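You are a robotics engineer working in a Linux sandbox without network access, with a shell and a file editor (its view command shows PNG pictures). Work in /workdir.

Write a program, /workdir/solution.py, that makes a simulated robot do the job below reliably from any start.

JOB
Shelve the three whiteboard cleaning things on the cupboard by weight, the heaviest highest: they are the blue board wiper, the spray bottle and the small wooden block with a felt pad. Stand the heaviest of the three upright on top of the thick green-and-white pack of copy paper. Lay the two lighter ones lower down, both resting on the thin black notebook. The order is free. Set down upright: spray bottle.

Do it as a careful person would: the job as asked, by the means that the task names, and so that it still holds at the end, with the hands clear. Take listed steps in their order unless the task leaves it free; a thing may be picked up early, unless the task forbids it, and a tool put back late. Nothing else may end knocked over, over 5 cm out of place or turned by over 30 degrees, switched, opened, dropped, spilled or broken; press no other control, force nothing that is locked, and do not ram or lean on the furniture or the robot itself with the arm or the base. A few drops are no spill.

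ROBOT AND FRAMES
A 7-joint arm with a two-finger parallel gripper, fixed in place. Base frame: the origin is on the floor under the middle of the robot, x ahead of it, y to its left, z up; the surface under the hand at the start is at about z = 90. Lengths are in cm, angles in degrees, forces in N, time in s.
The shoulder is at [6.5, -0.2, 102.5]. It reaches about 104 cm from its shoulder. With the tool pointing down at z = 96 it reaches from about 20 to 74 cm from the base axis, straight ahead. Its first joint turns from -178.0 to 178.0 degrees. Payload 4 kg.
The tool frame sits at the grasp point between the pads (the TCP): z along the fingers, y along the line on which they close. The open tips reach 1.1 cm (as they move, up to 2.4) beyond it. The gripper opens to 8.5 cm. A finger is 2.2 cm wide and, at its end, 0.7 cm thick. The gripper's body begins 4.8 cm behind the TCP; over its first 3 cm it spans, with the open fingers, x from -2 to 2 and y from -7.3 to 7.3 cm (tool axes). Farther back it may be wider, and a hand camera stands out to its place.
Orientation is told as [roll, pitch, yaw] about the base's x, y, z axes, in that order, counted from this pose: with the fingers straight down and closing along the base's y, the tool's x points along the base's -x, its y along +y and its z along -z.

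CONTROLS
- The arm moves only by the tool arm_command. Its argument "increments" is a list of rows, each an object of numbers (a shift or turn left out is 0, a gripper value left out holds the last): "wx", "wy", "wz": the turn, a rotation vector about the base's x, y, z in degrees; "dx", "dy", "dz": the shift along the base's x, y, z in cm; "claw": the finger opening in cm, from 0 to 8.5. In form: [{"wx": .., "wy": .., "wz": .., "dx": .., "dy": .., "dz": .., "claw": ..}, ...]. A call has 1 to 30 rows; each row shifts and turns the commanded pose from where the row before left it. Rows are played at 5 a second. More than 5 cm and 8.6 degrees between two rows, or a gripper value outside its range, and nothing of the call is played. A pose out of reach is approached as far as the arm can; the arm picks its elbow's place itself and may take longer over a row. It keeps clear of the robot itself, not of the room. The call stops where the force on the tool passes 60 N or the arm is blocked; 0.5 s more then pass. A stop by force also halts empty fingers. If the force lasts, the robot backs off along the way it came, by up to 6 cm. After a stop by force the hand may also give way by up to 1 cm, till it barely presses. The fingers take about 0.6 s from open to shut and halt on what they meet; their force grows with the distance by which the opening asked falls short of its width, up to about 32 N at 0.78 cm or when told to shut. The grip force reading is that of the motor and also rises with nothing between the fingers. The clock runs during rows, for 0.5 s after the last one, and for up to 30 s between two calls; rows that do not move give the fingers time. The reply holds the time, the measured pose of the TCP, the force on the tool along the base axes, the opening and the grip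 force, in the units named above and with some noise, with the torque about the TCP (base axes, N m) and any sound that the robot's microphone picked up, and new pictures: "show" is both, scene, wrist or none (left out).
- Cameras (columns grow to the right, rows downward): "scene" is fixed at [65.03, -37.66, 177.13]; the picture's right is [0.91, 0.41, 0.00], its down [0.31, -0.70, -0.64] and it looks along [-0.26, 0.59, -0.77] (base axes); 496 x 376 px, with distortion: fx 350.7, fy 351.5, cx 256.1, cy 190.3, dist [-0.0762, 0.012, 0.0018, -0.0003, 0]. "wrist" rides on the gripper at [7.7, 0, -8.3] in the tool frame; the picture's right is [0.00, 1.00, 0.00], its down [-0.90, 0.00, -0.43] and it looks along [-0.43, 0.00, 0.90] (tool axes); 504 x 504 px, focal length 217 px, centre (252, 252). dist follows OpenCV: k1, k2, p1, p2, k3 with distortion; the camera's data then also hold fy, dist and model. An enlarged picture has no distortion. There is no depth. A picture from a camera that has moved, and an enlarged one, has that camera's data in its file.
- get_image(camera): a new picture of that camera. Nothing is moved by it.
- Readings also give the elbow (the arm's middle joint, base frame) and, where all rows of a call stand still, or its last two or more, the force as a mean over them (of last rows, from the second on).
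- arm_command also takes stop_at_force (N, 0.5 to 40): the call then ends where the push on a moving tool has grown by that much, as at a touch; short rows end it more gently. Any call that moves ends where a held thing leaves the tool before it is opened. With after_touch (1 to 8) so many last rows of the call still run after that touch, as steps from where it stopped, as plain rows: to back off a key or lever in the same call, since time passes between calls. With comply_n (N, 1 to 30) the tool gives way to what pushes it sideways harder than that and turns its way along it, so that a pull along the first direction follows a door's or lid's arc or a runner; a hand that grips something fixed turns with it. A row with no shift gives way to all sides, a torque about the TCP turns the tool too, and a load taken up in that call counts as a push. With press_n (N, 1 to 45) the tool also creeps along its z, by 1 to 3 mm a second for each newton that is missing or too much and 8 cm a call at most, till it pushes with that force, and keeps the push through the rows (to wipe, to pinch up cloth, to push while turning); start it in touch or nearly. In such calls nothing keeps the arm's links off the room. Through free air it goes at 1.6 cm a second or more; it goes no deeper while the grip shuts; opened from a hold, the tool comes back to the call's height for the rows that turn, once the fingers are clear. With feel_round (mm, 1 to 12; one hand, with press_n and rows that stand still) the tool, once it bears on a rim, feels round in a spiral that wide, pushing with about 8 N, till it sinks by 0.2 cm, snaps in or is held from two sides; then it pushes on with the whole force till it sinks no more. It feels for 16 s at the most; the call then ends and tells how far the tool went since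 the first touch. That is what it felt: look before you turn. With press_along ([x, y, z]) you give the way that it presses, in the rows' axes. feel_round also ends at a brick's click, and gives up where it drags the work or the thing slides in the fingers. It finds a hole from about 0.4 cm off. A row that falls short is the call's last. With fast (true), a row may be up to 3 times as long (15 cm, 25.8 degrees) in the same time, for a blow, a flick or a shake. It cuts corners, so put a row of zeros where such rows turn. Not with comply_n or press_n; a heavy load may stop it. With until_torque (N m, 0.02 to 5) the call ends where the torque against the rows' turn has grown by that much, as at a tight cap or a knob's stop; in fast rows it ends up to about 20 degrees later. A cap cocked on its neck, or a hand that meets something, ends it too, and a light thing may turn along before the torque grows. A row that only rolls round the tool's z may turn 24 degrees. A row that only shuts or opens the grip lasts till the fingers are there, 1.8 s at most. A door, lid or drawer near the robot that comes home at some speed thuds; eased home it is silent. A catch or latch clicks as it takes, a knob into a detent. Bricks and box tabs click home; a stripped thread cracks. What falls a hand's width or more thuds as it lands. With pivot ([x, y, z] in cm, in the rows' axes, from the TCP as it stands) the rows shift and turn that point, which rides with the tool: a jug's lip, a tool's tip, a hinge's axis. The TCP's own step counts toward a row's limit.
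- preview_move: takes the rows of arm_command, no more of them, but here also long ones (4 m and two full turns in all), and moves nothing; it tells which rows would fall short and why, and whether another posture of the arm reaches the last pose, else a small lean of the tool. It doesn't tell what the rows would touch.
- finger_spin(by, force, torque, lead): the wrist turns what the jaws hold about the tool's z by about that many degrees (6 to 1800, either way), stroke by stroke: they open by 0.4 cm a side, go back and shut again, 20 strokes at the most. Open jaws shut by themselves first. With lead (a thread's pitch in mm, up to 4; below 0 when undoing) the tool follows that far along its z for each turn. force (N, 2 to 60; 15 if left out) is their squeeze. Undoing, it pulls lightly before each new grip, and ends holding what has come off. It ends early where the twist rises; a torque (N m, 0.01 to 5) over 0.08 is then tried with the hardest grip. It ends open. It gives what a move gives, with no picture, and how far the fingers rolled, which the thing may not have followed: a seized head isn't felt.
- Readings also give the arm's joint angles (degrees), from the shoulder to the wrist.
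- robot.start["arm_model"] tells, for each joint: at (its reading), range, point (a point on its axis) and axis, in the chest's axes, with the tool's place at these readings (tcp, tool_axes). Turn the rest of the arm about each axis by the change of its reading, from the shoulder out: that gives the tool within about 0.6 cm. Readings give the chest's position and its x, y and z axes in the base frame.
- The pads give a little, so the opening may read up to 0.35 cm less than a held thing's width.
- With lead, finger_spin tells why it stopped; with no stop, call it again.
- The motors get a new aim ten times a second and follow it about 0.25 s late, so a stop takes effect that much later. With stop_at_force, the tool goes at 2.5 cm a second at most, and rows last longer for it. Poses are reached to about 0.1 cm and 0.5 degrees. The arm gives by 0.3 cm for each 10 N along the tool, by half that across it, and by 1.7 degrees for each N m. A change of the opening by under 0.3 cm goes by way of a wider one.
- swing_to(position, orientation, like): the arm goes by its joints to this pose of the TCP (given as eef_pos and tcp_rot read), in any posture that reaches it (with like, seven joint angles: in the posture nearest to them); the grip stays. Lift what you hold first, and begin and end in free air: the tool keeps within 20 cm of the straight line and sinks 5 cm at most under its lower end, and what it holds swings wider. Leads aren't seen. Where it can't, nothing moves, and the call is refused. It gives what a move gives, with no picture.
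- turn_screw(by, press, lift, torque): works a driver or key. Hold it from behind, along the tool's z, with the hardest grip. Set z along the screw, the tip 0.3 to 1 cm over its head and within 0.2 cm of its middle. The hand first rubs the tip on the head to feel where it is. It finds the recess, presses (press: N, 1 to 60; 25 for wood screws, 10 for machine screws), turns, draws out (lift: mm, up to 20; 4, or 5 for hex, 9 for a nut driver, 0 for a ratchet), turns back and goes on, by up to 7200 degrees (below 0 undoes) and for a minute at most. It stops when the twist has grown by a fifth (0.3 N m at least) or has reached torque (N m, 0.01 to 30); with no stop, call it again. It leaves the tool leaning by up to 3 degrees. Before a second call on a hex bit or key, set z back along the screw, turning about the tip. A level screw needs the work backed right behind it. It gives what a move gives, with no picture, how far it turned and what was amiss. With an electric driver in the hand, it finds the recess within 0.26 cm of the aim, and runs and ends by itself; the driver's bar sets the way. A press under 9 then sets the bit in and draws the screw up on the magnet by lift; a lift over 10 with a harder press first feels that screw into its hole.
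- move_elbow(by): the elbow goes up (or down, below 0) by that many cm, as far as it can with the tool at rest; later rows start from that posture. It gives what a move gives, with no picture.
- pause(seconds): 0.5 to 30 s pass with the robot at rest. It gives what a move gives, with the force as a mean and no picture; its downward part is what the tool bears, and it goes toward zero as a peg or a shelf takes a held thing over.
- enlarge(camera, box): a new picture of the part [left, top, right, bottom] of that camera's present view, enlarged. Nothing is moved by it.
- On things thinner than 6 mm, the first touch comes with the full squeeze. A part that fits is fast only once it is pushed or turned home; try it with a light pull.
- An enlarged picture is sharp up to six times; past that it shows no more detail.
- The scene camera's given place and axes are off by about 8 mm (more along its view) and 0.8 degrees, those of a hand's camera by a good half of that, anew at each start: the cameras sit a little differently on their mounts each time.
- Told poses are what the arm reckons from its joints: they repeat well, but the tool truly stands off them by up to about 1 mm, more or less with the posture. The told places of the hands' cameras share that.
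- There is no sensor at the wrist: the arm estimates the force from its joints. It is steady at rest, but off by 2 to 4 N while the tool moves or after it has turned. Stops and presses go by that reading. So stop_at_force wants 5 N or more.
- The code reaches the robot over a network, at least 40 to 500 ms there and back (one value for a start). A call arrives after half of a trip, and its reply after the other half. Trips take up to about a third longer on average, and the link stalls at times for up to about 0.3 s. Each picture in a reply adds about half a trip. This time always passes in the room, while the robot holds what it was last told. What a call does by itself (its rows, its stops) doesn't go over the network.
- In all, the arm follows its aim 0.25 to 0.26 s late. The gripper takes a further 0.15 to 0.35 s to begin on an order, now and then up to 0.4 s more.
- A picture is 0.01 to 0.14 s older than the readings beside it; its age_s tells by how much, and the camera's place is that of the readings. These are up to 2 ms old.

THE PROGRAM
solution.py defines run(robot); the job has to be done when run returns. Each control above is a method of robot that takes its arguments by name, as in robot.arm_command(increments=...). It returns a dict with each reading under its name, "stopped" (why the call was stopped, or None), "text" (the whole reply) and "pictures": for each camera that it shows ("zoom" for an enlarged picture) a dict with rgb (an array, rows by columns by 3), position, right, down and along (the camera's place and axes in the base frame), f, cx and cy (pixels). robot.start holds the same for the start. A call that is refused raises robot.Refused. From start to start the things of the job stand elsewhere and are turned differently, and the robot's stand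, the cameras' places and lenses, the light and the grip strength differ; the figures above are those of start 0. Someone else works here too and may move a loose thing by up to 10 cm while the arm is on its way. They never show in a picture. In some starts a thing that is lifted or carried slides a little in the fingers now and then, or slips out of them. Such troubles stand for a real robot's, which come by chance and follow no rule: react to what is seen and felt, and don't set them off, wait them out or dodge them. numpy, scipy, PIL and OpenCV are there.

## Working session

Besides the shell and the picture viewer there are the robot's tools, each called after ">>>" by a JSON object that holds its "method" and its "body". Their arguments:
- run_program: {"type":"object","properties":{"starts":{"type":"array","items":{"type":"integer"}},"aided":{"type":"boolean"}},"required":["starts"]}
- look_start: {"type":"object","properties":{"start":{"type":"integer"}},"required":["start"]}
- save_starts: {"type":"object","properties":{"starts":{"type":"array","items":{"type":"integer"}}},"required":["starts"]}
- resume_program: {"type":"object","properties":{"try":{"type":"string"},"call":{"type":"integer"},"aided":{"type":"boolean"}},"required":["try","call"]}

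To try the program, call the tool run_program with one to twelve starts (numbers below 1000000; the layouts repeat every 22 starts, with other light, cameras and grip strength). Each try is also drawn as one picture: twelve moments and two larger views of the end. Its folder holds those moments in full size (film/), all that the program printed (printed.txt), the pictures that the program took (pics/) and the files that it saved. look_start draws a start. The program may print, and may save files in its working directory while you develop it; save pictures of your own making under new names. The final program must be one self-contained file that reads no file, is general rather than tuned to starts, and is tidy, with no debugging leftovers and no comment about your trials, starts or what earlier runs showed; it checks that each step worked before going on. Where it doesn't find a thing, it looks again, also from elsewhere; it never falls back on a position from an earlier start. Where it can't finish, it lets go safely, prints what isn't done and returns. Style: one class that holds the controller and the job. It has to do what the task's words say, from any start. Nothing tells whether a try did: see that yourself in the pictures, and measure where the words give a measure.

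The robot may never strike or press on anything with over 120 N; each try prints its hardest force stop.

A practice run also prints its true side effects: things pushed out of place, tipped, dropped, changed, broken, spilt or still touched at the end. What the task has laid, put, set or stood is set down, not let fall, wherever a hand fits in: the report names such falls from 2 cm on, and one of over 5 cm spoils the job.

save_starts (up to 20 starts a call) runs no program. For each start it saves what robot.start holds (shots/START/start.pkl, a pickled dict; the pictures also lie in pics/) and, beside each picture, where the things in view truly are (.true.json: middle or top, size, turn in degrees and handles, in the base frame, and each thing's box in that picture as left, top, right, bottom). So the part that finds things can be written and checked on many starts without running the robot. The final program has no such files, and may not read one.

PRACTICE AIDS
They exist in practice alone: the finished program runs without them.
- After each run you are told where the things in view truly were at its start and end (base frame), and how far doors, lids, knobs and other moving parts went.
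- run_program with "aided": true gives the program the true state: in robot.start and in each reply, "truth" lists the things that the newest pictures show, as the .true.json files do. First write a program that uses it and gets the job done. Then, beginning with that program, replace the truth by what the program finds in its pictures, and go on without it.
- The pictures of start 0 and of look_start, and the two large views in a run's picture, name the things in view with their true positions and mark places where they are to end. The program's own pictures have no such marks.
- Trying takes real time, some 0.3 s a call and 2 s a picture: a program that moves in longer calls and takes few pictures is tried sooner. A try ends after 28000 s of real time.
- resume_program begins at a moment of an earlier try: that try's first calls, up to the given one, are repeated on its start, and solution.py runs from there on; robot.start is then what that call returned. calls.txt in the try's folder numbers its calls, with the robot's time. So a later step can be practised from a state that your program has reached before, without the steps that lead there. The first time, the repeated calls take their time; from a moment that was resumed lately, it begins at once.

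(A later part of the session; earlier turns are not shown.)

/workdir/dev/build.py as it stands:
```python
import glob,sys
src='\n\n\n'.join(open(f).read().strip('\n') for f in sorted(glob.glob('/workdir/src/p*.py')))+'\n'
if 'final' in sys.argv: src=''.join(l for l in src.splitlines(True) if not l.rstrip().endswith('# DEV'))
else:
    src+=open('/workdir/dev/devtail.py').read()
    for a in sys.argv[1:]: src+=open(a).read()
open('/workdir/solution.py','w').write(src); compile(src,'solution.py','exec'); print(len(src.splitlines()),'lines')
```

```bash
cd /workdir && python3 dev/build.py final && python3 dev/lint.py; awk 'length>120' solution.py | wc -l; grep -n -i "DEV\|trace\|truth\|pickle\|open(" solution.py; cp solution.py dev/final_v4.py; cp -r src src_bak042; cat src/p1_geometry.py
```

```text
1481 lines
unused run
0
"""Shelves the whiteboard cleaning things by weight.

The spray bottle, the heaviest, is stood on the pack of copy paper; the board wiper and the felt
block are laid on the notebook. Things are found by fitting coloured shape models to pictures of the
hand camera, which is calibrated on the grain of the cupboard top. Grips and paths are checked
against what was found, and each step is verified before the next.

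Lengths are in cm and angles in degrees. A "place" is a 4 x 4 rigid transform. A "pose" of the tool
is [x, y, z, yaw, roll, tilt]: the camera's side faces yaw, roll leans the tool sideways, and tilt
swings the fingers about their closing axis, from straight down toward the camera's side.
"""
from collections import namedtuple
from functools import lru_cache, reduce
from itertools import combinations, permutations, product

import cv2
import numpy as np
from scipy.optimize import least_squares
from scipy.spatial.transform import Rotation

TOP = 90.0
BOTTLE, WIPER, BLOCK = "spray bottle", "board wiper", "felt block"
PACK, NOTEBOOK = "pack of copy paper", "notebook"
BOOKS, GLUE = "books", "glue stick"
SHELF = {BOTTLE: PACK, WIPER: NOTEBOOK, BLOCK: NOTEBOOK}
WOOD, AMBER, TEAL, BLUE, GREEN, RED, PALE, BLACK, PATTERN = range(9)

SHOULDER = np.array([6.0, 0.0, 102.5])
UPPER_ARM, FOREARM, WRIST_TO_TCP = 42.1, 31.4, 30.95
OPEN = 8.5

Box = namedtuple("Box", "place half rounding")
Skin = namedtuple("Skin", "points areas colours")
Model = namedtuple("Model", "skin sketch parts hull rests period overhangs")
View = namedtuple("View", "place focal centre evidence depth", defaults=[None])


# ---------------------------------------------------------------------------------------- geometry

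def euler(order, angles):
    """Rotation matrices for an array of Euler angles."""
    angles = np.asarray(angles, float)
    flat = Rotation.from_euler(order, angles.reshape(-1, 3), degrees=True).as_matrix()
    return flat.reshape(angles.shape[:-1] + (3, 3))


def make_place(at=(0, 0, 0), axes=np.eye(3)):
    at = np.asarray(at, float)
    place = np.zeros(np.broadcast_shapes(at.shape[:-1], axes.shape[:-2]) + (4, 4))
    place[..., :3, :3], place[..., :3, 3], place[..., 3, 3] = axes, at, 1
    return place


def level_place(at, yaw):
    return make_place(at, euler("xyz", np.multiply.outer(yaw, [0, 0, 1])))


def apply(place, points):
    """Points (n, 3) carried by one place or by an array of places."""
    return points @ np.swapaxes(place[..., :3, :3], -1, -2) + place[..., None, :3, 3]


def wrap(angle):
    return (angle + 180) % 360 - 180


def heading(vector):
    return np.degrees(np.arctan2(vector[..., 1], vector[..., 0]))


def length(vector):
    return np.linalg.norm(vector, axis=-1)


def grid(*values):
    """All combinations of the values, one to a row."""
    return np.stack(np.meshgrid(*values, indexing="ij"), -1).reshape(-1, len(values)).astype(float)


def box(low, high, rounding=0.0):
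    """A box between two corners; its upright edges may be rounded."""
    return Box(make_place(np.add(low, high) / 2), np.subtract(high, low) / 2, rounding)


def placed(place, boxes):
    return [part._replace(place=place @ part.place) for part in boxes]


def corners(part):
    return apply(part.place, grid([-1, 1], [-1, 1], [-1, 1]) * part.half)


def distance(points, part):
    """Signed distance of points from a box."""
    place = part.place.astype(np.float32)
    local = place[:3, :3].T @ (points.reshape(-1, 3).astype(np.float32) - place[:3, 3]).T
    x, y, z = np.abs(local) - (part.half - [part.rounding, part.rounding, 0]).astype(np.float32)[:, None]

    def join(a, b):
        return np.sqrt(np.maximum(a, 0) ** 2 + np.maximum(b, 0) ** 2) + np.minimum(np.maximum(a, b), 0)

    return join(join(x, y) - part.rounding, z).reshape(points.shape[:-1])


def clearance(places, balls, boxes):
    """For each place, the least gap between its balls (x, y, z, radius) and the boxes."""
    flat, gaps = np.float32(places).reshape(-1, 4, 4), []
    for some in np.array_split(flat, len(flat) // 400 + 1):
        centres = apply(some, np.float32(balls[:, :3]))
        gaps.append((reduce(np.minimum, (distance(centres, part) for part in boxes)) - balls[:, 3]).min(-1))
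    return np.concatenate(gaps).reshape(places.shape[:-2])


def fill_with_balls(boxes):
    balls = []
    for part in boxes:
        radius = min(part.half.min(), 1.3)
        spans = [np.linspace(radius - h, h - radius, int(np.ceil(h / radius - 0.2))) for h in part.half]
        balls += [np.append(centre, radius) for centre in apply(part.place, grid(*spans))]
    return np.array(balls)


def first_hit(eye, rays, boxes, margin):
    """After how many of its lengths each ray from the eye comes within a margin of one of the boxes."""
    nearest = np.full(len(rays), np.inf, np.float32)
    for part in boxes:
        start = (eye - part.place[:3, 3]) @ part.place[:3, :3]
        faces = np.float32([-part.half - margin - start, part.half + margin - start])
        a, b = faces[..., None] / np.float32(part.place[:3, :3].T @ rays.T + 1e-9)
        enter, leave = np.minimum(a, b).max(0), np.maximum(a, b).min(0)
        nearest = np.where((0 < enter) & (enter < np.minimum(leave, nearest)), enter, nearest)
    return nearest


# --------------------------------------------------------------------------------------- the robot

def tool_place(poses):
    poses = np.asarray(poses, float)
    return make_place(poses[..., :3], euler("ZXY", poses[..., 3:] * [1, 1, -1]) * [1, -1, -1])


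def tool_pose(places):
    """Poses of tool places, with the yaw taken within half a turn of the arm's own heading."""
    axes = (places[..., :3, :3] * [1, -1, -1]).reshape(-1, 3, 3)
    angles = Rotation.from_matrix(axes).as_euler("ZXY", degrees=True) * [1, 1, -1]
    poses = np.concatenate([places[..., :3, 3], angles.reshape(places.shape[:-2] + (3,))], -1)
    outward = heading(poses[..., :3] - SHOULDER)
    poses[..., 3] = outward + wrap(poses[..., 3] - outward)
    return poses


def posture(places):
    """Joint angles and elbow of the arm at tool places, with the elbow straight up."""
    def angle(cosine):
        return np.degrees(np.arccos(np.clip(cosine, -1, 1)))

    def turn(a, b, axis):
        return np.degrees(np.arctan2((np.cross(a, b) * axis).sum(-1), (a * b).sum(-1)))

    fingers = places[..., :3, 2]
    wrist = places[..., :3, 3] - WRIST_TO_TCP * fingers - SHOULDER
    span = length(wrist)
    bend = 180 - angle((UPPER_ARM ** 2 + FOREARM ** 2 - span ** 2) / (2 * UPPER_ARM * FOREARM))
    bend = bend - 5 * np.maximum(span - UPPER_ARM - FOREARM, 0)
    lean = angle(wrist[..., 2] / span) - angle((UPPER_ARM ** 2 + span ** 2 - FOREARM ** 2) / (2 * UPPER_ARM * span))
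    upper = euler("ZYX", np.stack([heading(wrist), lean, 0 * lean], -1))
    elbow = UPPER_ARM * upper[..., 2]
    forearm = (wrist - elbow) / length(wrist - elbow)[..., None]
    hinge = np.cross(forearm, fingers)
    joints = [heading(wrist), lean, 0 * lean, bend, turn(hinge, upper[..., 1], forearm),
              angle((forearm * fingers).sum(-1)), turn(-places[..., :3, 1], hinge, fingers)]
    return np.stack(joints, -1), SHOULDER + elbow


EASY_JOINTS = np.array([[-120, -20, -90, 20, -150, 15, -160], [120, 110, 90, 140, 150, 113, 160]])
ROBOT_BODY = [box((0, -6, 60), (12, 6, 110), 6), box((-8, 13, 60), (-2, 19, 152), 3),
              box((-7, 10, 150), (2, 28, 160))]


def joint_room(joints):
    """Degrees left before some joint leaves the range in which the arm follows well."""
    return np.minimum(joints - EASY_JOINTS[0], EASY_JOINTS[1] - joints).min(-1)


def forearm_clearance(places, elbows, boxes):
    wrists = places[..., :3, 3] - WRIST_TO_TCP * places[..., :3, 2]
    points = np.linspace(elbows, wrists, 5)
    return np.min([distance(points, part) for part in boxes], axis=(0, 1)) - 5


def tip_reach(opening):
    """How far the fingertips stand beyond the TCP."""
    return np.interp(opening, [0, 2, 4.5, 6.5, OPEN], [2.4, 2.4, 2.15, 1.75, 1.1])


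def knuckles(opening):
    """(y, z) of the lower and the upper outer joint of a finger."""
    table = [[3.5, 4.7, 5.7, 6.7], [-2.5, -2.7, -3.1, -3.8], [5.8, 6.0, 6.1, 6.1], [-7.0, -7.5, -8.1, -8.8]]
    return np.array([np.interp(opening, [2, 4.5, 6.5, OPEN], row) for row in table]).reshape(2, 2)


@lru_cache
def hand_balls(opening):
    """Fingers, gripper body, cameras and wrist as balls in the tool frame."""
    pad, tip = opening / 2, tip_reach(opening)
    lower, upper = knuckles(opening)
    side = [(x, pad + 0.37, tip - 0.37, 0.37) for x in (-0.73, 0.73)]
    side += [(x, pad + 0.65, tip - back, 0.65) for x in (-0.47, 0.47) for back in (1.2, 2.2, 3.2)]
    side += [(x, *(lower + share * (upper - lower)), 0.8) for x in (-0.7, 0.7) for share in (0, 0.33, 0.67, 1)]
    side += [(x, pad + 0.9, tip - 4.6, 0.7) for x in (-1.25, 1.25)]
    side += [(0, 1.2, -6.8, 2.0), (0, 2.5, -9, 2.0), (8.1, 0.8, -9.9, 1.8), (2.4, 1.6, -11.2, 1.1),
             (-2.4, 1.6, -11.2, 1.1), (6.3, 1.2, -15.3, 1.4), (6.3, 3.4, -15.3, 1.4), (4.5, 3.4, -15.3, 1.4)]
    middle = [(0, 0, z, 3.9) for z in (-12.5, -15, -17.5, -20, -23)]
    middle += [(0, 0, -27, 4.8), (0, 0, -31, 5.5), (-4.1, 0, -9.4, 1.8), (-4.1, 0, -11.2, 1.8)]
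    return np.vstack([side, np.array(side) * [1, -1, 1, 1], middle])


def hand_outlines(opening):
    """Corner points of the convex pieces of the hand that its camera sees."""
    pad, tip = opening / 2, tip_reach(opening)
    lower, upper = knuckles(opening)
    finger = grid([-1.1, 1.1], [pad, pad + 1.3], [tip - 4, tip])
    joints = [(pad, tip - 4), lower + [0.8, 0.8], upper + [0.8, 1], (0.6, -7.5)]
    links = np.array([(x, *joint) for x in (-2, 2) for joint in joints])
    return [finger, finger * [1, -1, 1], links, links * [1, -1, 1], grid([-2, 2], [-3, 3], [-7.5, -4.8])]


# -------------------------------------------------------------------------------------- the things

def sheet(mesh, colour):
    """Cell centres, outward area vectors and colours of a mesh of points."""
    a, b, c, d = mesh[:-1, :-1], mesh[1:, :-1], mesh[1:, 1:], mesh[:-1, 1:]
    points = ((a + b + c + d) / 4).reshape(-1, 3)
    return Skin(points, np.cross(c - a, d - b).reshape(-1, 3) / 2, np.full(len(points), colour))


def box_sheets(part, colour, faces="+x -x +y -y +z -z"):
    """Faces of a box, sampled most finely along their edges."""
    marks = [-h * np.cos(np.linspace(0, np.pi, int(3 + 6 * np.sqrt(h)))) for h in part.half]
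    sheets = []
    for sign, name in faces.split():
        axis, way = "xyz".index(name), int(sign + "1")
        u, v = np.meshgrid(marks[(axis + 1) % 3][::way], marks[(axis + 2) % 3], indexing="ij")
        mesh = np.roll(np.dstack([np.full_like(u, way * part.half[axis]), u, v]), axis, axis=2)
        sheets.append(sheet(apply(part.place, mesh), colour))
    return sheets


def turned_sheets(profile, colour):
    """The side of an upright body with elliptic sections, given as rows of (z, x radius, y radius)."""
    profile = np.array(profile, float)
    rows = [np.linspace(a, b, int(length(b - a) / 0.8) + 1, endpoint=False) for a, b in zip(profile, profile[1:])]
    z, rx, ry = np.vstack(rows + [profile[-1]]).T
    around = np.linspace(0, 2 * np.pi, 33)[:, None]
    return [sheet(np.dstack([rx * np.cos(around), ry * np.sin(around), z + 0 * around]), colour)]


def unprinted(sheets, printed):
    """The sheets without the cells inside a box that holds a label or picture."""
    return [Skin(*(values[distance(skin.points, printed) > 0] for values in skin)) for skin in sheets]


def make_model(sheets, parts, rests=(), period=360, rounding=0.0, overhangs=()):
    """Rests are the ways a thing can lie besides on its foot; overhangs are parts that can hide the others."""
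    skin = Skin(*map(np.concatenate, zip(*sheets)))
    sizes = length(skin.areas)
    picks = np.random.default_rng(0).choice(len(sizes), 160, p=sizes / sizes.sum())
    sketch = Skin(skin.points[picks], skin.areas[picks] / sizes[picks, None], skin.colours[picks])
    points = np.vstack([corners(part) for part in parts])
    hull = box(points.min(0), points.max(0), rounding)
    return Model(skin, sketch, parts, hull, [np.eye(4), *rests], period, overhangs)


def slab(size, low=0.0):
    return box((-size[0] / 2, -size[1] / 2, low), (size[0] / 2, size[1] / 2, size[2]))


def padded_model(size, colour, felt, felt_colour):
    """A coloured block on a felt pad. It can also rest on an end, on a side or on its back."""
    sheets = box_sheets(slab(size, felt), colour, "+x -x +y -y +z") + box_sheets(slab(size), felt_colour, "-z")
    turns = euler("xyz", [(0, 90, 0), (0, -90, 0), (90, 0, 0), (-90, 0, 0), (180, 0, 0)])
    rests = [make_place((0, 0, np.abs(axes[2]) @ size / 2), axes) @ make_place((0, 0, -size[2] / 2)) for axes in turns]
    return make_model(sheets, [slab(size)], rests, 180)


def bottle_model():
    """The origin is the middle of the foot, and the nozzle points along x."""
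    body = [(0, 3.7, 2.2), (0.6, 4.1, 2.6), (7.5, 4.1, 2.6), (9, 3.75, 2.45), (11, 2.8, 1.85), (13, 1.85, 1.6),
            (14.2, 1.35, 1.35), (16.5, 1.35, 1.35), (16.5, 1.65, 1.65), (18.35, 1.65, 1.65)]
    head, tail = box((-3.1, -1.22, 19.6), (4.55, 1.22, 22.5)), box((-3.9, -1.22, 18.2), (-1.9, 1.22, 21))
    nozzle, trigger = box((4.55, -0.8, 20.7), (5.85, 0.8, 22.3)), box((3.7, -0.7, 15.6), (4.7, 0.7, 20.2))
    sheets = unprinted(turned_sheets(body, BLUE), box((-3.4, -3, 1.2), (3.4, 3, 7.3)))
    sheets += box_sheets(head, PALE, "-x +y -y +z")
    sheets += box_sheets(nozzle, BLUE, "+x +y -y +z") + box_sheets(trigger, BLUE, "+x -x +y -y")
    parts = [head, tail, nozzle, trigger, box((-1.65, -1.65, 16.5), (1.65, 1.65, 19.6), 1.65),
             box((-1.35, -1.35, 13.4), (1.35, 1.35, 16.5), 1.35), box((-2.2, -1.7, 11), (2.2, 1.7, 13.2), 1.7),
             box((-3.4, -2.3, 9), (3.4, 2.3, 11), 2.3), box((-4.1, -2.6, 0), (4.1, 2.6, 9), 2.6)]
    lying = [make_place((0, 11 * side, 2.95), euler("xyz", (94 * side, 0, 0))) for side in (1, -1)]
    leaning = [make_place((0, 8 * side, 1.9), euler("xyz", (50 * side, 0, 0))) for side in (1, -1)]
    return make_model(sheets, parts, lying + leaning, rounding=2.0, overhangs=[head, tail])


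def pack_model():
    whole, band = slab((30, 21.2, 5.2)), box((-15, -10.6, 0), (15, -1.2, 5.2))
    sheets = box_sheets(whole, PALE, "+x -x +y -y") + box_sheets(band, GREEN, "+z")
    return make_model(sheets + box_sheets(box((-15, -1.2, 0), (15, 10.6, 5.2)), PALE, "+z"), [whole])


def books_model():
    """Three books side by side, with their spines toward -y."""
    sheets = []
    for x, colour, cover in ((-3.7, BLUE, "-x"), (0, RED, ""), (3.7, GREEN, "+x")):
        sheets += box_sheets(box((x - 1.6, -8, 0), (x + 1.6, 8, 23.5)), colour, cover)
        sheets += box_sheets(box((x - 1.6, -8, 9), (x + 1.6, 8, 23.5)), colour, "-y")
        sheets += box_sheets(box((x - 1.6, -8, 0), (x + 1.6, 8, 9)), PALE, "-y")
        sheets += box_sheets(box((x - 0.7, -7.4, 0), (x + 0.7, 7.6, 23.2)), PALE, "+z +y")
    return make_model(unprinted(sheets, box((-6, -6.5, 3.3), (6, 6.5, 14.3))), [slab((10.6, 16, 23.5))])


def glue_model():
    sheets = turned_sheets([(0, 1.2, 1.2), (6.5, 1.2, 1.2)], PALE)
    sheets += turned_sheets([(6.5, 1.25, 1.25), (9.7, 1.25, 1.25), (9.7, 0.9, 0.9), (9.7, 0, 0)], TEAL)
    return make_model(sheets, [slab((2.5, 2.5, 9.7))._replace(rounding=1.25)], period=1, rounding=1.25)


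def notebook_model():
    whole = slab((21, 15.2, 1.3))
    return make_model(box_sheets(whole, BLACK, "+z"), [whole], period=180)


MODELS = {PACK: pack_model(), NOTEBOOK: notebook_model(), BOOKS: books_model(), BOTTLE: bottle_model(),
          WIPER: padded_model((11.2, 5.2, 2.7), TEAL, 0.6, BLACK), GLUE: glue_model(),
          BLOCK: padded_model((7.2, 4.7, 2.5), AMBER, 0.5, PALE)}


def upright(place):
    return place[2, 2] > 0.95


def rest_number(name, places):
    """Which of its ways of resting a thing is nearest to; the lower, the sooner it is righted."""
    return np.argmax([places[..., 2, :3] @ rest[2, :3] for rest in MODELS[name].rests], axis=0)


def rest_of(name, place):
    return MODELS[name].rests[rest_number(name, place)]


def ground(name, place):
    """The height of the surface on which a thing rests."""
    return place[2, 3] - rest_of(name, place)[2, 3]


def solids(places):
    """The boxes that make up the things at their places."""
    return [part for name, place in places.items() for part in placed(place, MODELS[name].parts)]
```

>>> {"method": "run_program", "body": {"starts": [363,364,365,366,367,368,369,370,371,372,373], "aided": false}}

```text
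start 363: the program ran to its end; ended at 295 s after 119 calls; force stops 0; side effects: none; picture: runs/042_start363/film.png
truly, at the start (base frame, cm): alcohol spray bottle middle [24.0, 53.6, 101.2], turned -135.0 degrees; ream of paper middle [62.1, 20.9, 92.6], turned 109.0 degrees; felt cleaning block middle [22.2, 35.9, 91.2], turned 73.0 degrees; notebook middle [42.4, 44.4, 90.6], turned 140.0 degrees; board wiper middle [5.9, 45.4, 91.3], turned 86.0 degrees; glue stick middle [19.3, 44.8, 94.8], turned 45.0 degrees; alcohol spray bottle trigger middle [26.2, 55.7, 108.0], turned to -0.0 degrees (shut 0.0, open 20.0); book middle [15.4, 61.4, 101.7], turned -45.0 degrees; book middle [12.7, 64.1, 101.7], turned -45.0 degrees; book middle [10.1, 66.7, 101.7], turned -45.0 degrees
truly, at the end (base frame, cm): alcohol spray bottle middle [63.7, 20.1, 106.4], turned 168.0 degrees; ream of paper middle [62.1, 20.9, 92.6], turned 109.0 degrees; felt cleaning block middle [44.2, 48.0, 92.5], turned 93.0 degrees; notebook middle [42.4, 44.4, 90.6], turned 140.0 degrees; board wiper middle [39.3, 40.5, 92.6], turned -41.0 degrees; alcohol spray bottle trigger middle [66.7, 19.5, 113.2], turned to -0.0 degrees (shut 0.0, open 20.0)
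truly, parts that move: alcohol spray bottle trigger turns from 0 (shut) to 20 (open) degrees: -0 at the start, -0 to -0 on the way, -0 at the end
The spray bottle is on the pack of copy paper.
The board wiper is on the notebook.
The felt block is on the notebook.

start 364: the program ran to its end; ended at 400 s after 169 calls; force stops 0; side effects: none; picture: runs/042_start364/film.png
truly, at the start (base frame, cm): alcohol spray bottle middle [54.7, 37.2, 101.2], turned -112.0 degrees; ream of paper middle [66.3, 5.3, 92.6], turned 62.0 degrees; felt cleaning block middle [20.9, 38.5, 91.2], turned 72.0 degrees; notebook middle [42.9, 19.6, 90.6], turned -35.0 degrees; board wiper middle [32.4, 52.9, 91.3], turned -123.0 degrees; glue stick middle [29.9, 41.2, 94.8], turned 45.0 degrees; book middle [26.0, 57.9, 101.7], turned -45.0 degrees; book middle [23.3, 60.5, 101.7], turned -45.0 degrees; book middle [20.7, 63.1, 101.7], turned -45.0 degrees; alcohol spray bottle trigger middle [55.9, 40.0, 108.0], turned to -0.0 degrees (shut 0.0, open 20.0)
truly, at the end (base frame, cm): alcohol spray bottle middle [67.1, 4.9, 106.4], turned -178.0 degrees; ream of paper middle [66.3, 5.3, 92.6], turned 62.0 degrees; felt cleaning block middle [43.4, 25.3, 92.5], turned 56.0 degrees; notebook middle [42.9, 19.7, 90.6], turned -35.0 degrees; board wiper middle [40.5, 16.0, 92.6], turned 145.0 degrees; book middle [26.0, 57.9, 101.7], turned -45.0 degrees; book middle [23.3, 60.5, 101.7], turned -45.0 degrees; book middle [20.7, 63.1, 101.7], turned -45.0 degrees; glue stick middle [29.9, 41.2, 94.8], turned 45.0 degrees
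truly, parts that move: alcohol spray bottle trigger turns from 0 (shut) to 20 (open) degrees: -0 at the start, -0 to -0 on the way, -0 at the end
Setback: the board wiper slipped out of the fingers
Setback: the board wiper slipped out of the fingers
The spray bottle is on the pack of copy paper.
The board wiper is on the notebook.
The felt block is on the notebook.

start 365: the program ran to its end; ended at 475 s after 238 calls; force stops 0; side effects: none; picture: runs/042_start365/film.png
truly, at the start (base frame, cm): alcohol spray bottle middle [67.3, 14.5, 101.2], turned -5.0 degrees; ream of paper middle [41.6, -36.5, 92.6], turned 159.0 degrees; felt cleaning block middle [35.3, 20.9, 91.2], turned -15.0 degrees; notebook middle [60.8, -7.4, 90.6], turned 97.0 degrees; board wiper middle [33.2, 35.3, 91.3], turned 45.0 degrees; glue stick middle [45.3, 13.0, 94.8], turned 0.0 degrees; alcohol spray bottle trigger middle [64.2, 14.7, 108.0], turned to -0.0 degrees (shut 0.0, open 20.0); book middle [54.3, 27.6, 101.7], turned -90.0 degrees; book middle [54.3, 31.3, 101.7], turned -90.0 degrees; book middle [54.3, 35.0, 101.7], turned -90.0 degrees
truly, at the end (base frame, cm): alcohol spray bottle middle [41.7, -35.6, 106.4], turned -67.0 degrees; ream of paper middle [41.6, -36.5, 92.6], turned 159.0 degrees; felt cleaning block middle [64.5, -5.9, 92.5], turned -128.0 degrees; notebook middle [60.8, -7.4, 90.6], turned 97.0 degrees; board wiper middle [55.7, -7.9, 92.6], turned -84.0 degrees; book middle [54.3, 35.0, 101.7], turned -90.0 degrees; book middle [54.3, 31.3, 101.7], turned -90.0 degrees; book middle [54.3, 27.6, 101.7], turned -90.0 degrees; glue stick middle [45.3, 13.0, 94.8], turned 0.0 degrees
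truly, parts that move: alcohol spray bottle trigger turns from 0 (shut) to 20 (open) degrees: -0 at the start, -0 to -0 on the way, -0 at the end
Setback: the board wiper is no longer where it was
Setback: the felt block slipped out of the fingers
Setback: not seen: felt block
Setback: the felt block slipped out of the fingers
Setback: the felt block slipped out of the fingers
The spray bottle is on the pack of copy paper.
The board wiper is on the notebook.
The felt block is on the notebook.

start 366: the program ran to its end; ended at 514 s after 236 calls; force stops 0; side effects: none; picture: runs/042_start366/film.png
truly, at the start (base frame, cm): alcohol spray bottle middle [33.1, 48.7, 101.2], turned -132.0 degrees; ream of paper middle [68.7, 16.0, 92.6], turned 146.0 degrees; felt cleaning block middle [18.4, 33.9, 91.2], turned 45.0 degrees; notebook middle [43.4, 32.4, 90.6], turned -34.0 degrees; board wiper middle [7.5, 39.2, 91.3], turned 110.0 degrees; glue stick middle [22.8, 41.2, 94.8], turned 45.0 degrees; alcohol spray bottle trigger middle [35.1, 51.0, 108.0], turned to -0.0 degrees (shut 0.0, open 20.0); book middle [18.9, 57.9, 101.7], turned -45.0 degrees; book middle [16.3, 60.5, 101.7], turned -45.0 degrees; book middle [13.7, 63.1, 101.7], turned -45.0 degrees
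truly, at the end (base frame, cm): alcohol spray bottle middle [69.8, 15.9, 106.4], turned 176.0 degrees; ream of paper middle [68.7, 16.0, 92.6], turned 146.0 degrees; felt cleaning block middle [46.0, 35.8, 92.5], turned -35.0 degrees; notebook middle [43.4, 32.4, 90.6], turned -34.0 degrees; board wiper middle [40.9, 28.2, 92.6], turned 145.0 degrees; book middle [18.9, 57.9, 101.7], turned -45.0 degrees; book middle [16.3, 60.5, 101.7], turned -45.0 degrees; book middle [13.7, 63.1, 101.7], turned -45.0 degrees; glue stick middle [22.8, 41.2, 94.8], turned 45.0 degrees
truly, parts that move: alcohol spray bottle trigger turns from 0 (shut) to 20 (open) degrees: -0 at the start, -0 to -0 on the way, -0 at the end; left cupboard door slides from 0 (shut) to 335 (open) mm: 0 at the start, 0 to 0 on the way, 0 at the end
Setback: the spray bottle slipped out of the fingers
Setback: the board wiper slipped out of the fingers
Setback: the felt block slipped out of the fingers
Setback: the felt block slipped out of the fingers
The spray bottle is on the pack of copy paper.
The board wiper is on the notebook.
The felt block is on the notebook.

start 367: the program ran to its end; ended at 326 s after 141 calls; force stops 0; side effects: none; picture: runs/042_start367/film.png
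truly, at the start (base frame, cm): alcohol spray bottle middle [45.3, 60.5, 101.2], turned -39.0 degrees; ream of paper middle [62.4, 18.1, 92.6], turned -129.0 degrees; felt cleaning block middle [34.5, 52.6, 91.2], turned -87.0 degrees; notebook middle [40.2, 32.1, 90.6], turned 149.0 degrees; board wiper middle [9.6, 53.2, 91.3], turned 134.0 degrees; glue stick middle [26.4, 44.8, 94.8], turned 45.0 degrees; book middle [22.4, 61.4, 101.7], turned -45.0 degrees; alcohol spray bottle trigger middle [42.9, 62.4, 108.0], turned to -0.0 degrees (shut 0.0, open 20.0); book middle [19.8, 64.1, 101.7], turned -45.0 degrees; book middle [17.2, 66.7, 101.7], turned -45.0 degrees
truly, at the end (base frame, cm): alcohol spray bottle middle [63.2, 19.4, 106.4], turned -114.0 degrees; ream of paper middle [62.4, 18.1, 92.6], turned -129.0 degrees; felt cleaning block middle [38.9, 28.4, 92.5], turned -121.0 degrees; notebook middle [40.2, 32.1, 90.6], turned 149.0 degrees; board wiper middle [42.6, 36.7, 92.6], turned 148.0 degrees; book middle [22.4, 61.4, 101.7], turned -45.0 degrees; book middle [19.8, 64.1, 101.7], turned -45.0 degrees; book middle [17.2, 66.7, 101.7], turned -45.0 degrees; glue stick middle [26.4, 44.8, 94.8], turned 45.0 degrees
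truly, parts that move: alcohol spray bottle trigger turns from 0 (shut) to 20 (open) degrees: -0 at the start, -0 to -0 on the way, -0 at the end
The spray bottle is on the pack of copy paper.
The board wiper is on the notebook.
The felt block is on the notebook.

start 368: the program ran to its end; ended at 271 s after 119 calls; force stops 0; side effects: none; picture: runs/042_start368/film.png
truly, at the start (base frame, cm): alcohol spray bottle middle [42.8, 59.6, 101.2], turned -147.0 degrees; ream of paper middle [61.2, 6.8, 92.6], turned -104.0 degrees; felt cleaning block middle [18.4, 41.7, 91.2], turned -34.0 degrees; notebook middle [39.3, 34.4, 90.6], turned 150.0 degrees; board wiper middle [6.4, 53.7, 91.3], turned -88.0 degrees; glue stick middle [26.4, 44.8, 94.8], turned 45.0 degrees; book middle [22.4, 61.4, 101.7], turned -45.0 degrees; book middle [19.8, 64.1, 101.7], turned -45.0 degrees; book middle [17.2, 66.7, 101.7], turned -45.0 degrees; alcohol spray bottle trigger middle [45.4, 61.3, 108.0], turned to -0.0 degrees (shut 0.0, open 20.0)
truly, at the end (base frame, cm): alcohol spray bottle middle [62.0, 6.4, 106.4], turned 166.0 degrees; ream of paper middle [61.2, 6.8, 92.6], turned -104.0 degrees; felt cleaning block middle [42.7, 38.9, 92.5], turned -45.0 degrees; notebook middle [39.3, 34.4, 90.6], turned 150.0 degrees; board wiper middle [36.8, 30.4, 92.6], turned 149.0 degrees
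truly, parts that move: alcohol spray bottle trigger turns from 0 (shut) to 20 (open) degrees: -0 at the start, -0 to -0 on the way, -0 at the end
The spray bottle is on the pack of copy paper.
The board wiper is on the notebook.
The felt block is on the notebook.

start 369: the program ran to its end; ended at 255 s after 122 calls; force stops 0; side effects: none; picture: runs/042_start369/film.png
truly, at the start (base frame, cm): alcohol spray bottle middle [39.2, 59.6, 101.2], turned -138.0 degrees; ream of paper middle [63.8, 3.8, 92.6], turned -39.0 degrees; felt cleaning block middle [22.8, 37.3, 91.2], turned -113.0 degrees; notebook middle [44.3, 33.6, 90.6], turned 180.0 degrees; board wiper middle [12.2, 43.1, 91.3], turned -60.0 degrees; glue stick middle [29.9, 41.2, 94.8], turned 45.0 degrees
truly, at the end (base frame, cm): alcohol spray bottle middle [65.0, 3.6, 106.4], turned -174.0 degrees; ream of paper middle [63.8, 3.8, 92.6], turned -39.0 degrees; felt cleaning block middle [45.1, 39.8, 92.5], turned -180.0 degrees; notebook middle [44.3, 33.6, 90.6], turned 180.0 degrees; board wiper middle [44.5, 28.8, 92.6], turned 179.0 degrees; book middle [26.0, 57.9, 101.7], turned -45.0 degrees; book middle [23.3, 60.5, 101.7], turned -45.0 degrees; glue stick middle [29.9, 41.2, 94.8], turned 45.0 degrees; book middle [20.7, 63.1, 101.7], turned -45.0 degrees
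truly, parts that move: alcohol spray bottle trigger turns from 0 (shut) to 20 (open) degrees: -0 at the start, -0 to -0 on the way, -0 at the end
The spray bottle is on the pack of copy paper.
The board wiper is on the notebook.
The felt block is on the notebook.

start 370: the program ran to its end; ended at 260 s after 125 calls; force stops 0; side effects: none; picture: runs/042_start370/film.png
truly, at the start (base frame, cm): alcohol spray bottle middle [53.4, 41.9, 101.2], turned -168.0 degrees; ream of paper middle [62.2, 6.7, 92.6], turned -39.0 degrees; felt cleaning block middle [31.2, 43.2, 91.2], turned -161.0 degrees; notebook middle [41.2, 25.7, 90.6], turned -35.0 degrees; board wiper middle [16.9, 41.1, 91.3], turned 150.0 degrees; book middle [22.4, 54.4, 101.7], turned -45.0 degrees; book middle [19.8, 57.0, 101.7], turned -45.0 degrees; glue stick middle [26.4, 37.7, 94.8], turned 45.0 degrees; book middle [17.2, 59.6, 101.7], turned -45.0 degrees
truly, at the end (base frame, cm): alcohol spray bottle middle [63.2, 6.3, 106.4], turned 155.0 degrees; ream of paper middle [62.2, 6.7, 92.6], turned -39.0 degrees; felt cleaning block middle [38.9, 20.0, 92.5], turned 145.0 degrees; notebook middle [41.2, 25.7, 90.6], turned -35.0 degrees; board wiper middle [44.4, 29.8, 92.6], turned 144.0 degrees; book middle [17.2, 59.6, 101.7], turned -45.0 degrees; book middle [19.8, 57.0, 101.7], turned -45.0 degrees; book middle [22.4, 54.4, 101.7], turned -45.0 degrees; glue stick middle [26.4, 37.7, 94.8], turned 45.0 degrees
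truly, parts that move: alcohol spray bottle trigger turns from 0 (shut) to 20 (open) degrees: -0 at the start, -0 to -0 on the way, -0 at the end
Setback: the board wiper is no longer where it was
The spray bottle is on the pack of copy paper.
The board wiper is on the notebook.
The felt block is on the notebook.

start 371: the program ran to its end; ended at 237 s after 114 calls; force stops 0; side effects: none; picture: runs/042_start371/film.png
truly, at the start (base frame, cm): alcohol spray bottle middle [42.8, 61.6, 101.2], turned 90.0 degrees; ream of paper middle [60.8, 19.8, 92.6], turned 45.0 degrees; felt cleaning block middle [29.2, 52.1, 91.2], turned 111.0 degrees; notebook middle [36.6, 29.1, 90.6], turned 46.0 degrees; board wiper middle [6.2, 49.4, 91.3], turned 99.0 degrees
truly, at the end (base frame, cm): alcohol spray bottle middle [60.4, 19.2, 106.4], turned 46.0 degrees; ream of paper middle [60.8, 19.8, 92.6], turned 45.0 degrees; felt cleaning block middle [39.9, 26.2, 92.5], turned 46.0 degrees; notebook middle [36.6, 29.1, 90.6], turned 46.0 degrees; board wiper middle [33.3, 33.0, 92.6], turned 46.0 degrees; book middle [18.9, 65.0, 101.7], turned -45.0 degrees; book middle [16.3, 67.6, 101.7], turned -45.0 degrees; book middle [13.7, 70.2, 101.7], turned -45.0 degrees; glue stick middle [22.9, 48.3, 94.8], turned 45.0 degrees
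truly, parts that move: alcohol spray bottle trigger turns from 0 (shut) to 20 (open) degrees: -0 at the start, -0 to -0 on the way, -0 at the end; left cupboard door slides from 0 (shut) to 335 (open) mm: 0 at the start, 0 to 0 on the way, 0 at the end
The spray bottle is on the pack of copy paper.
The board wiper is on the notebook.
The felt block is on the notebook.

start 372: the program ran to its end; ended at 256 s after 127 calls; force stops 0; side effects: none; picture: runs/042_start372/film.png
truly, at the start (base frame, cm): alcohol spray bottle middle [32.4, 57.6, 101.2], turned 89.0 degrees; ream of paper middle [69.3, 19.5, 92.6], turned -156.0 degrees; felt cleaning block middle [16.7, 44.4, 91.2], turned 90.0 degrees; notebook middle [38.0, 39.5, 90.6], turned 135.0 degrees; board wiper middle [0.7, 65.5, 91.3], turned -46.0 degrees; alcohol spray bottle trigger middle [32.3, 54.5, 108.0], turned to -0.0 degrees (shut 0.0, open 20.0); glue stick middle [26.4, 51.8, 94.8], turned 45.0 degrees
truly, at the end (base frame, cm): alcohol spray bottle middle [69.3, 19.4, 106.4], turned 39.0 degrees; ream of paper middle [69.3, 19.5, 92.6], turned -156.0 degrees; felt cleaning block middle [41.9, 41.6, 92.5], turned 48.0 degrees; notebook middle [38.0, 39.5, 90.6], turned 135.0 degrees; board wiper middle [34.4, 36.1, 92.6], turned -45.0 degrees; alcohol spray bottle trigger middle [66.9, 17.4, 113.2], turned to -0.0 degrees (shut 0.0, open 20.0)
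truly, parts that move: alcohol spray bottle trigger turns from 0 (shut) to 20 (open) degrees: -0 at the start, -0 to -0 on the way, -0 at the end
Setback: the felt block is no longer where it was
The spray bottle is on the pack of copy paper.
The board wiper is on the notebook.
The felt block is on the notebook.

start 373: the program ran to its end; ended at 242 s after 113 calls; force stops 0; side effects: none; picture: runs/042_start373/film.png
truly, at the start (base frame, cm): alcohol spray bottle middle [22.3, 52.9, 101.2], turned -56.0 degrees; ream of paper middle [61.9, 14.6, 92.6], turned -44.0 degrees; felt cleaning block middle [12.7, 35.8, 91.2], turned 128.0 degrees; notebook middle [33.7, 29.6, 90.6], turned -33.0 degrees; board wiper middle [-0.3, 52.0, 91.3], turned -163.0 degrees; glue stick middle [19.3, 44.8, 94.8], turned 45.0 degrees; alcohol spray bottle trigger middle [20.6, 55.4, 108.0], turned to -0.0 degrees (shut 0.0, open 20.0); book middle [15.4, 61.4, 101.7], turned -45.0 degrees; book middle [12.7, 64.1, 101.7], turned -45.0 degrees; book middle [10.1, 66.7, 101.7], turned -45.0 degrees
truly, at the end (base frame, cm): alcohol spray bottle middle [62.8, 14.9, 106.4], turned -149.0 degrees; ream of paper middle [61.9, 14.6, 92.6], turned -44.0 degrees; felt cleaning block middle [33.5, 25.0, 92.5], turned 56.0 degrees; notebook middle [33.7, 29.6, 90.6], turned -33.0 degrees; board wiper middle [36.8, 33.9, 92.6], turned 146.0 degrees; book middle [15.4, 61.4, 101.7], turned -45.0 degrees; book middle [12.7, 64.1, 101.7], turned -45.0 degrees; book middle [10.1, 66.7, 101.7], turned -45.0 degrees; glue stick middle [19.3, 44.8, 94.8], turned 45.0 degrees
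truly, parts that move: alcohol spray bottle trigger turns from 0 (shut) to 20 (open) degrees: -0 at the start, -0 to -0 on the way, -0 at the end
The spray bottle is on the pack of copy paper.
The board wiper is on the notebook.
The felt block is on the notebook.
```

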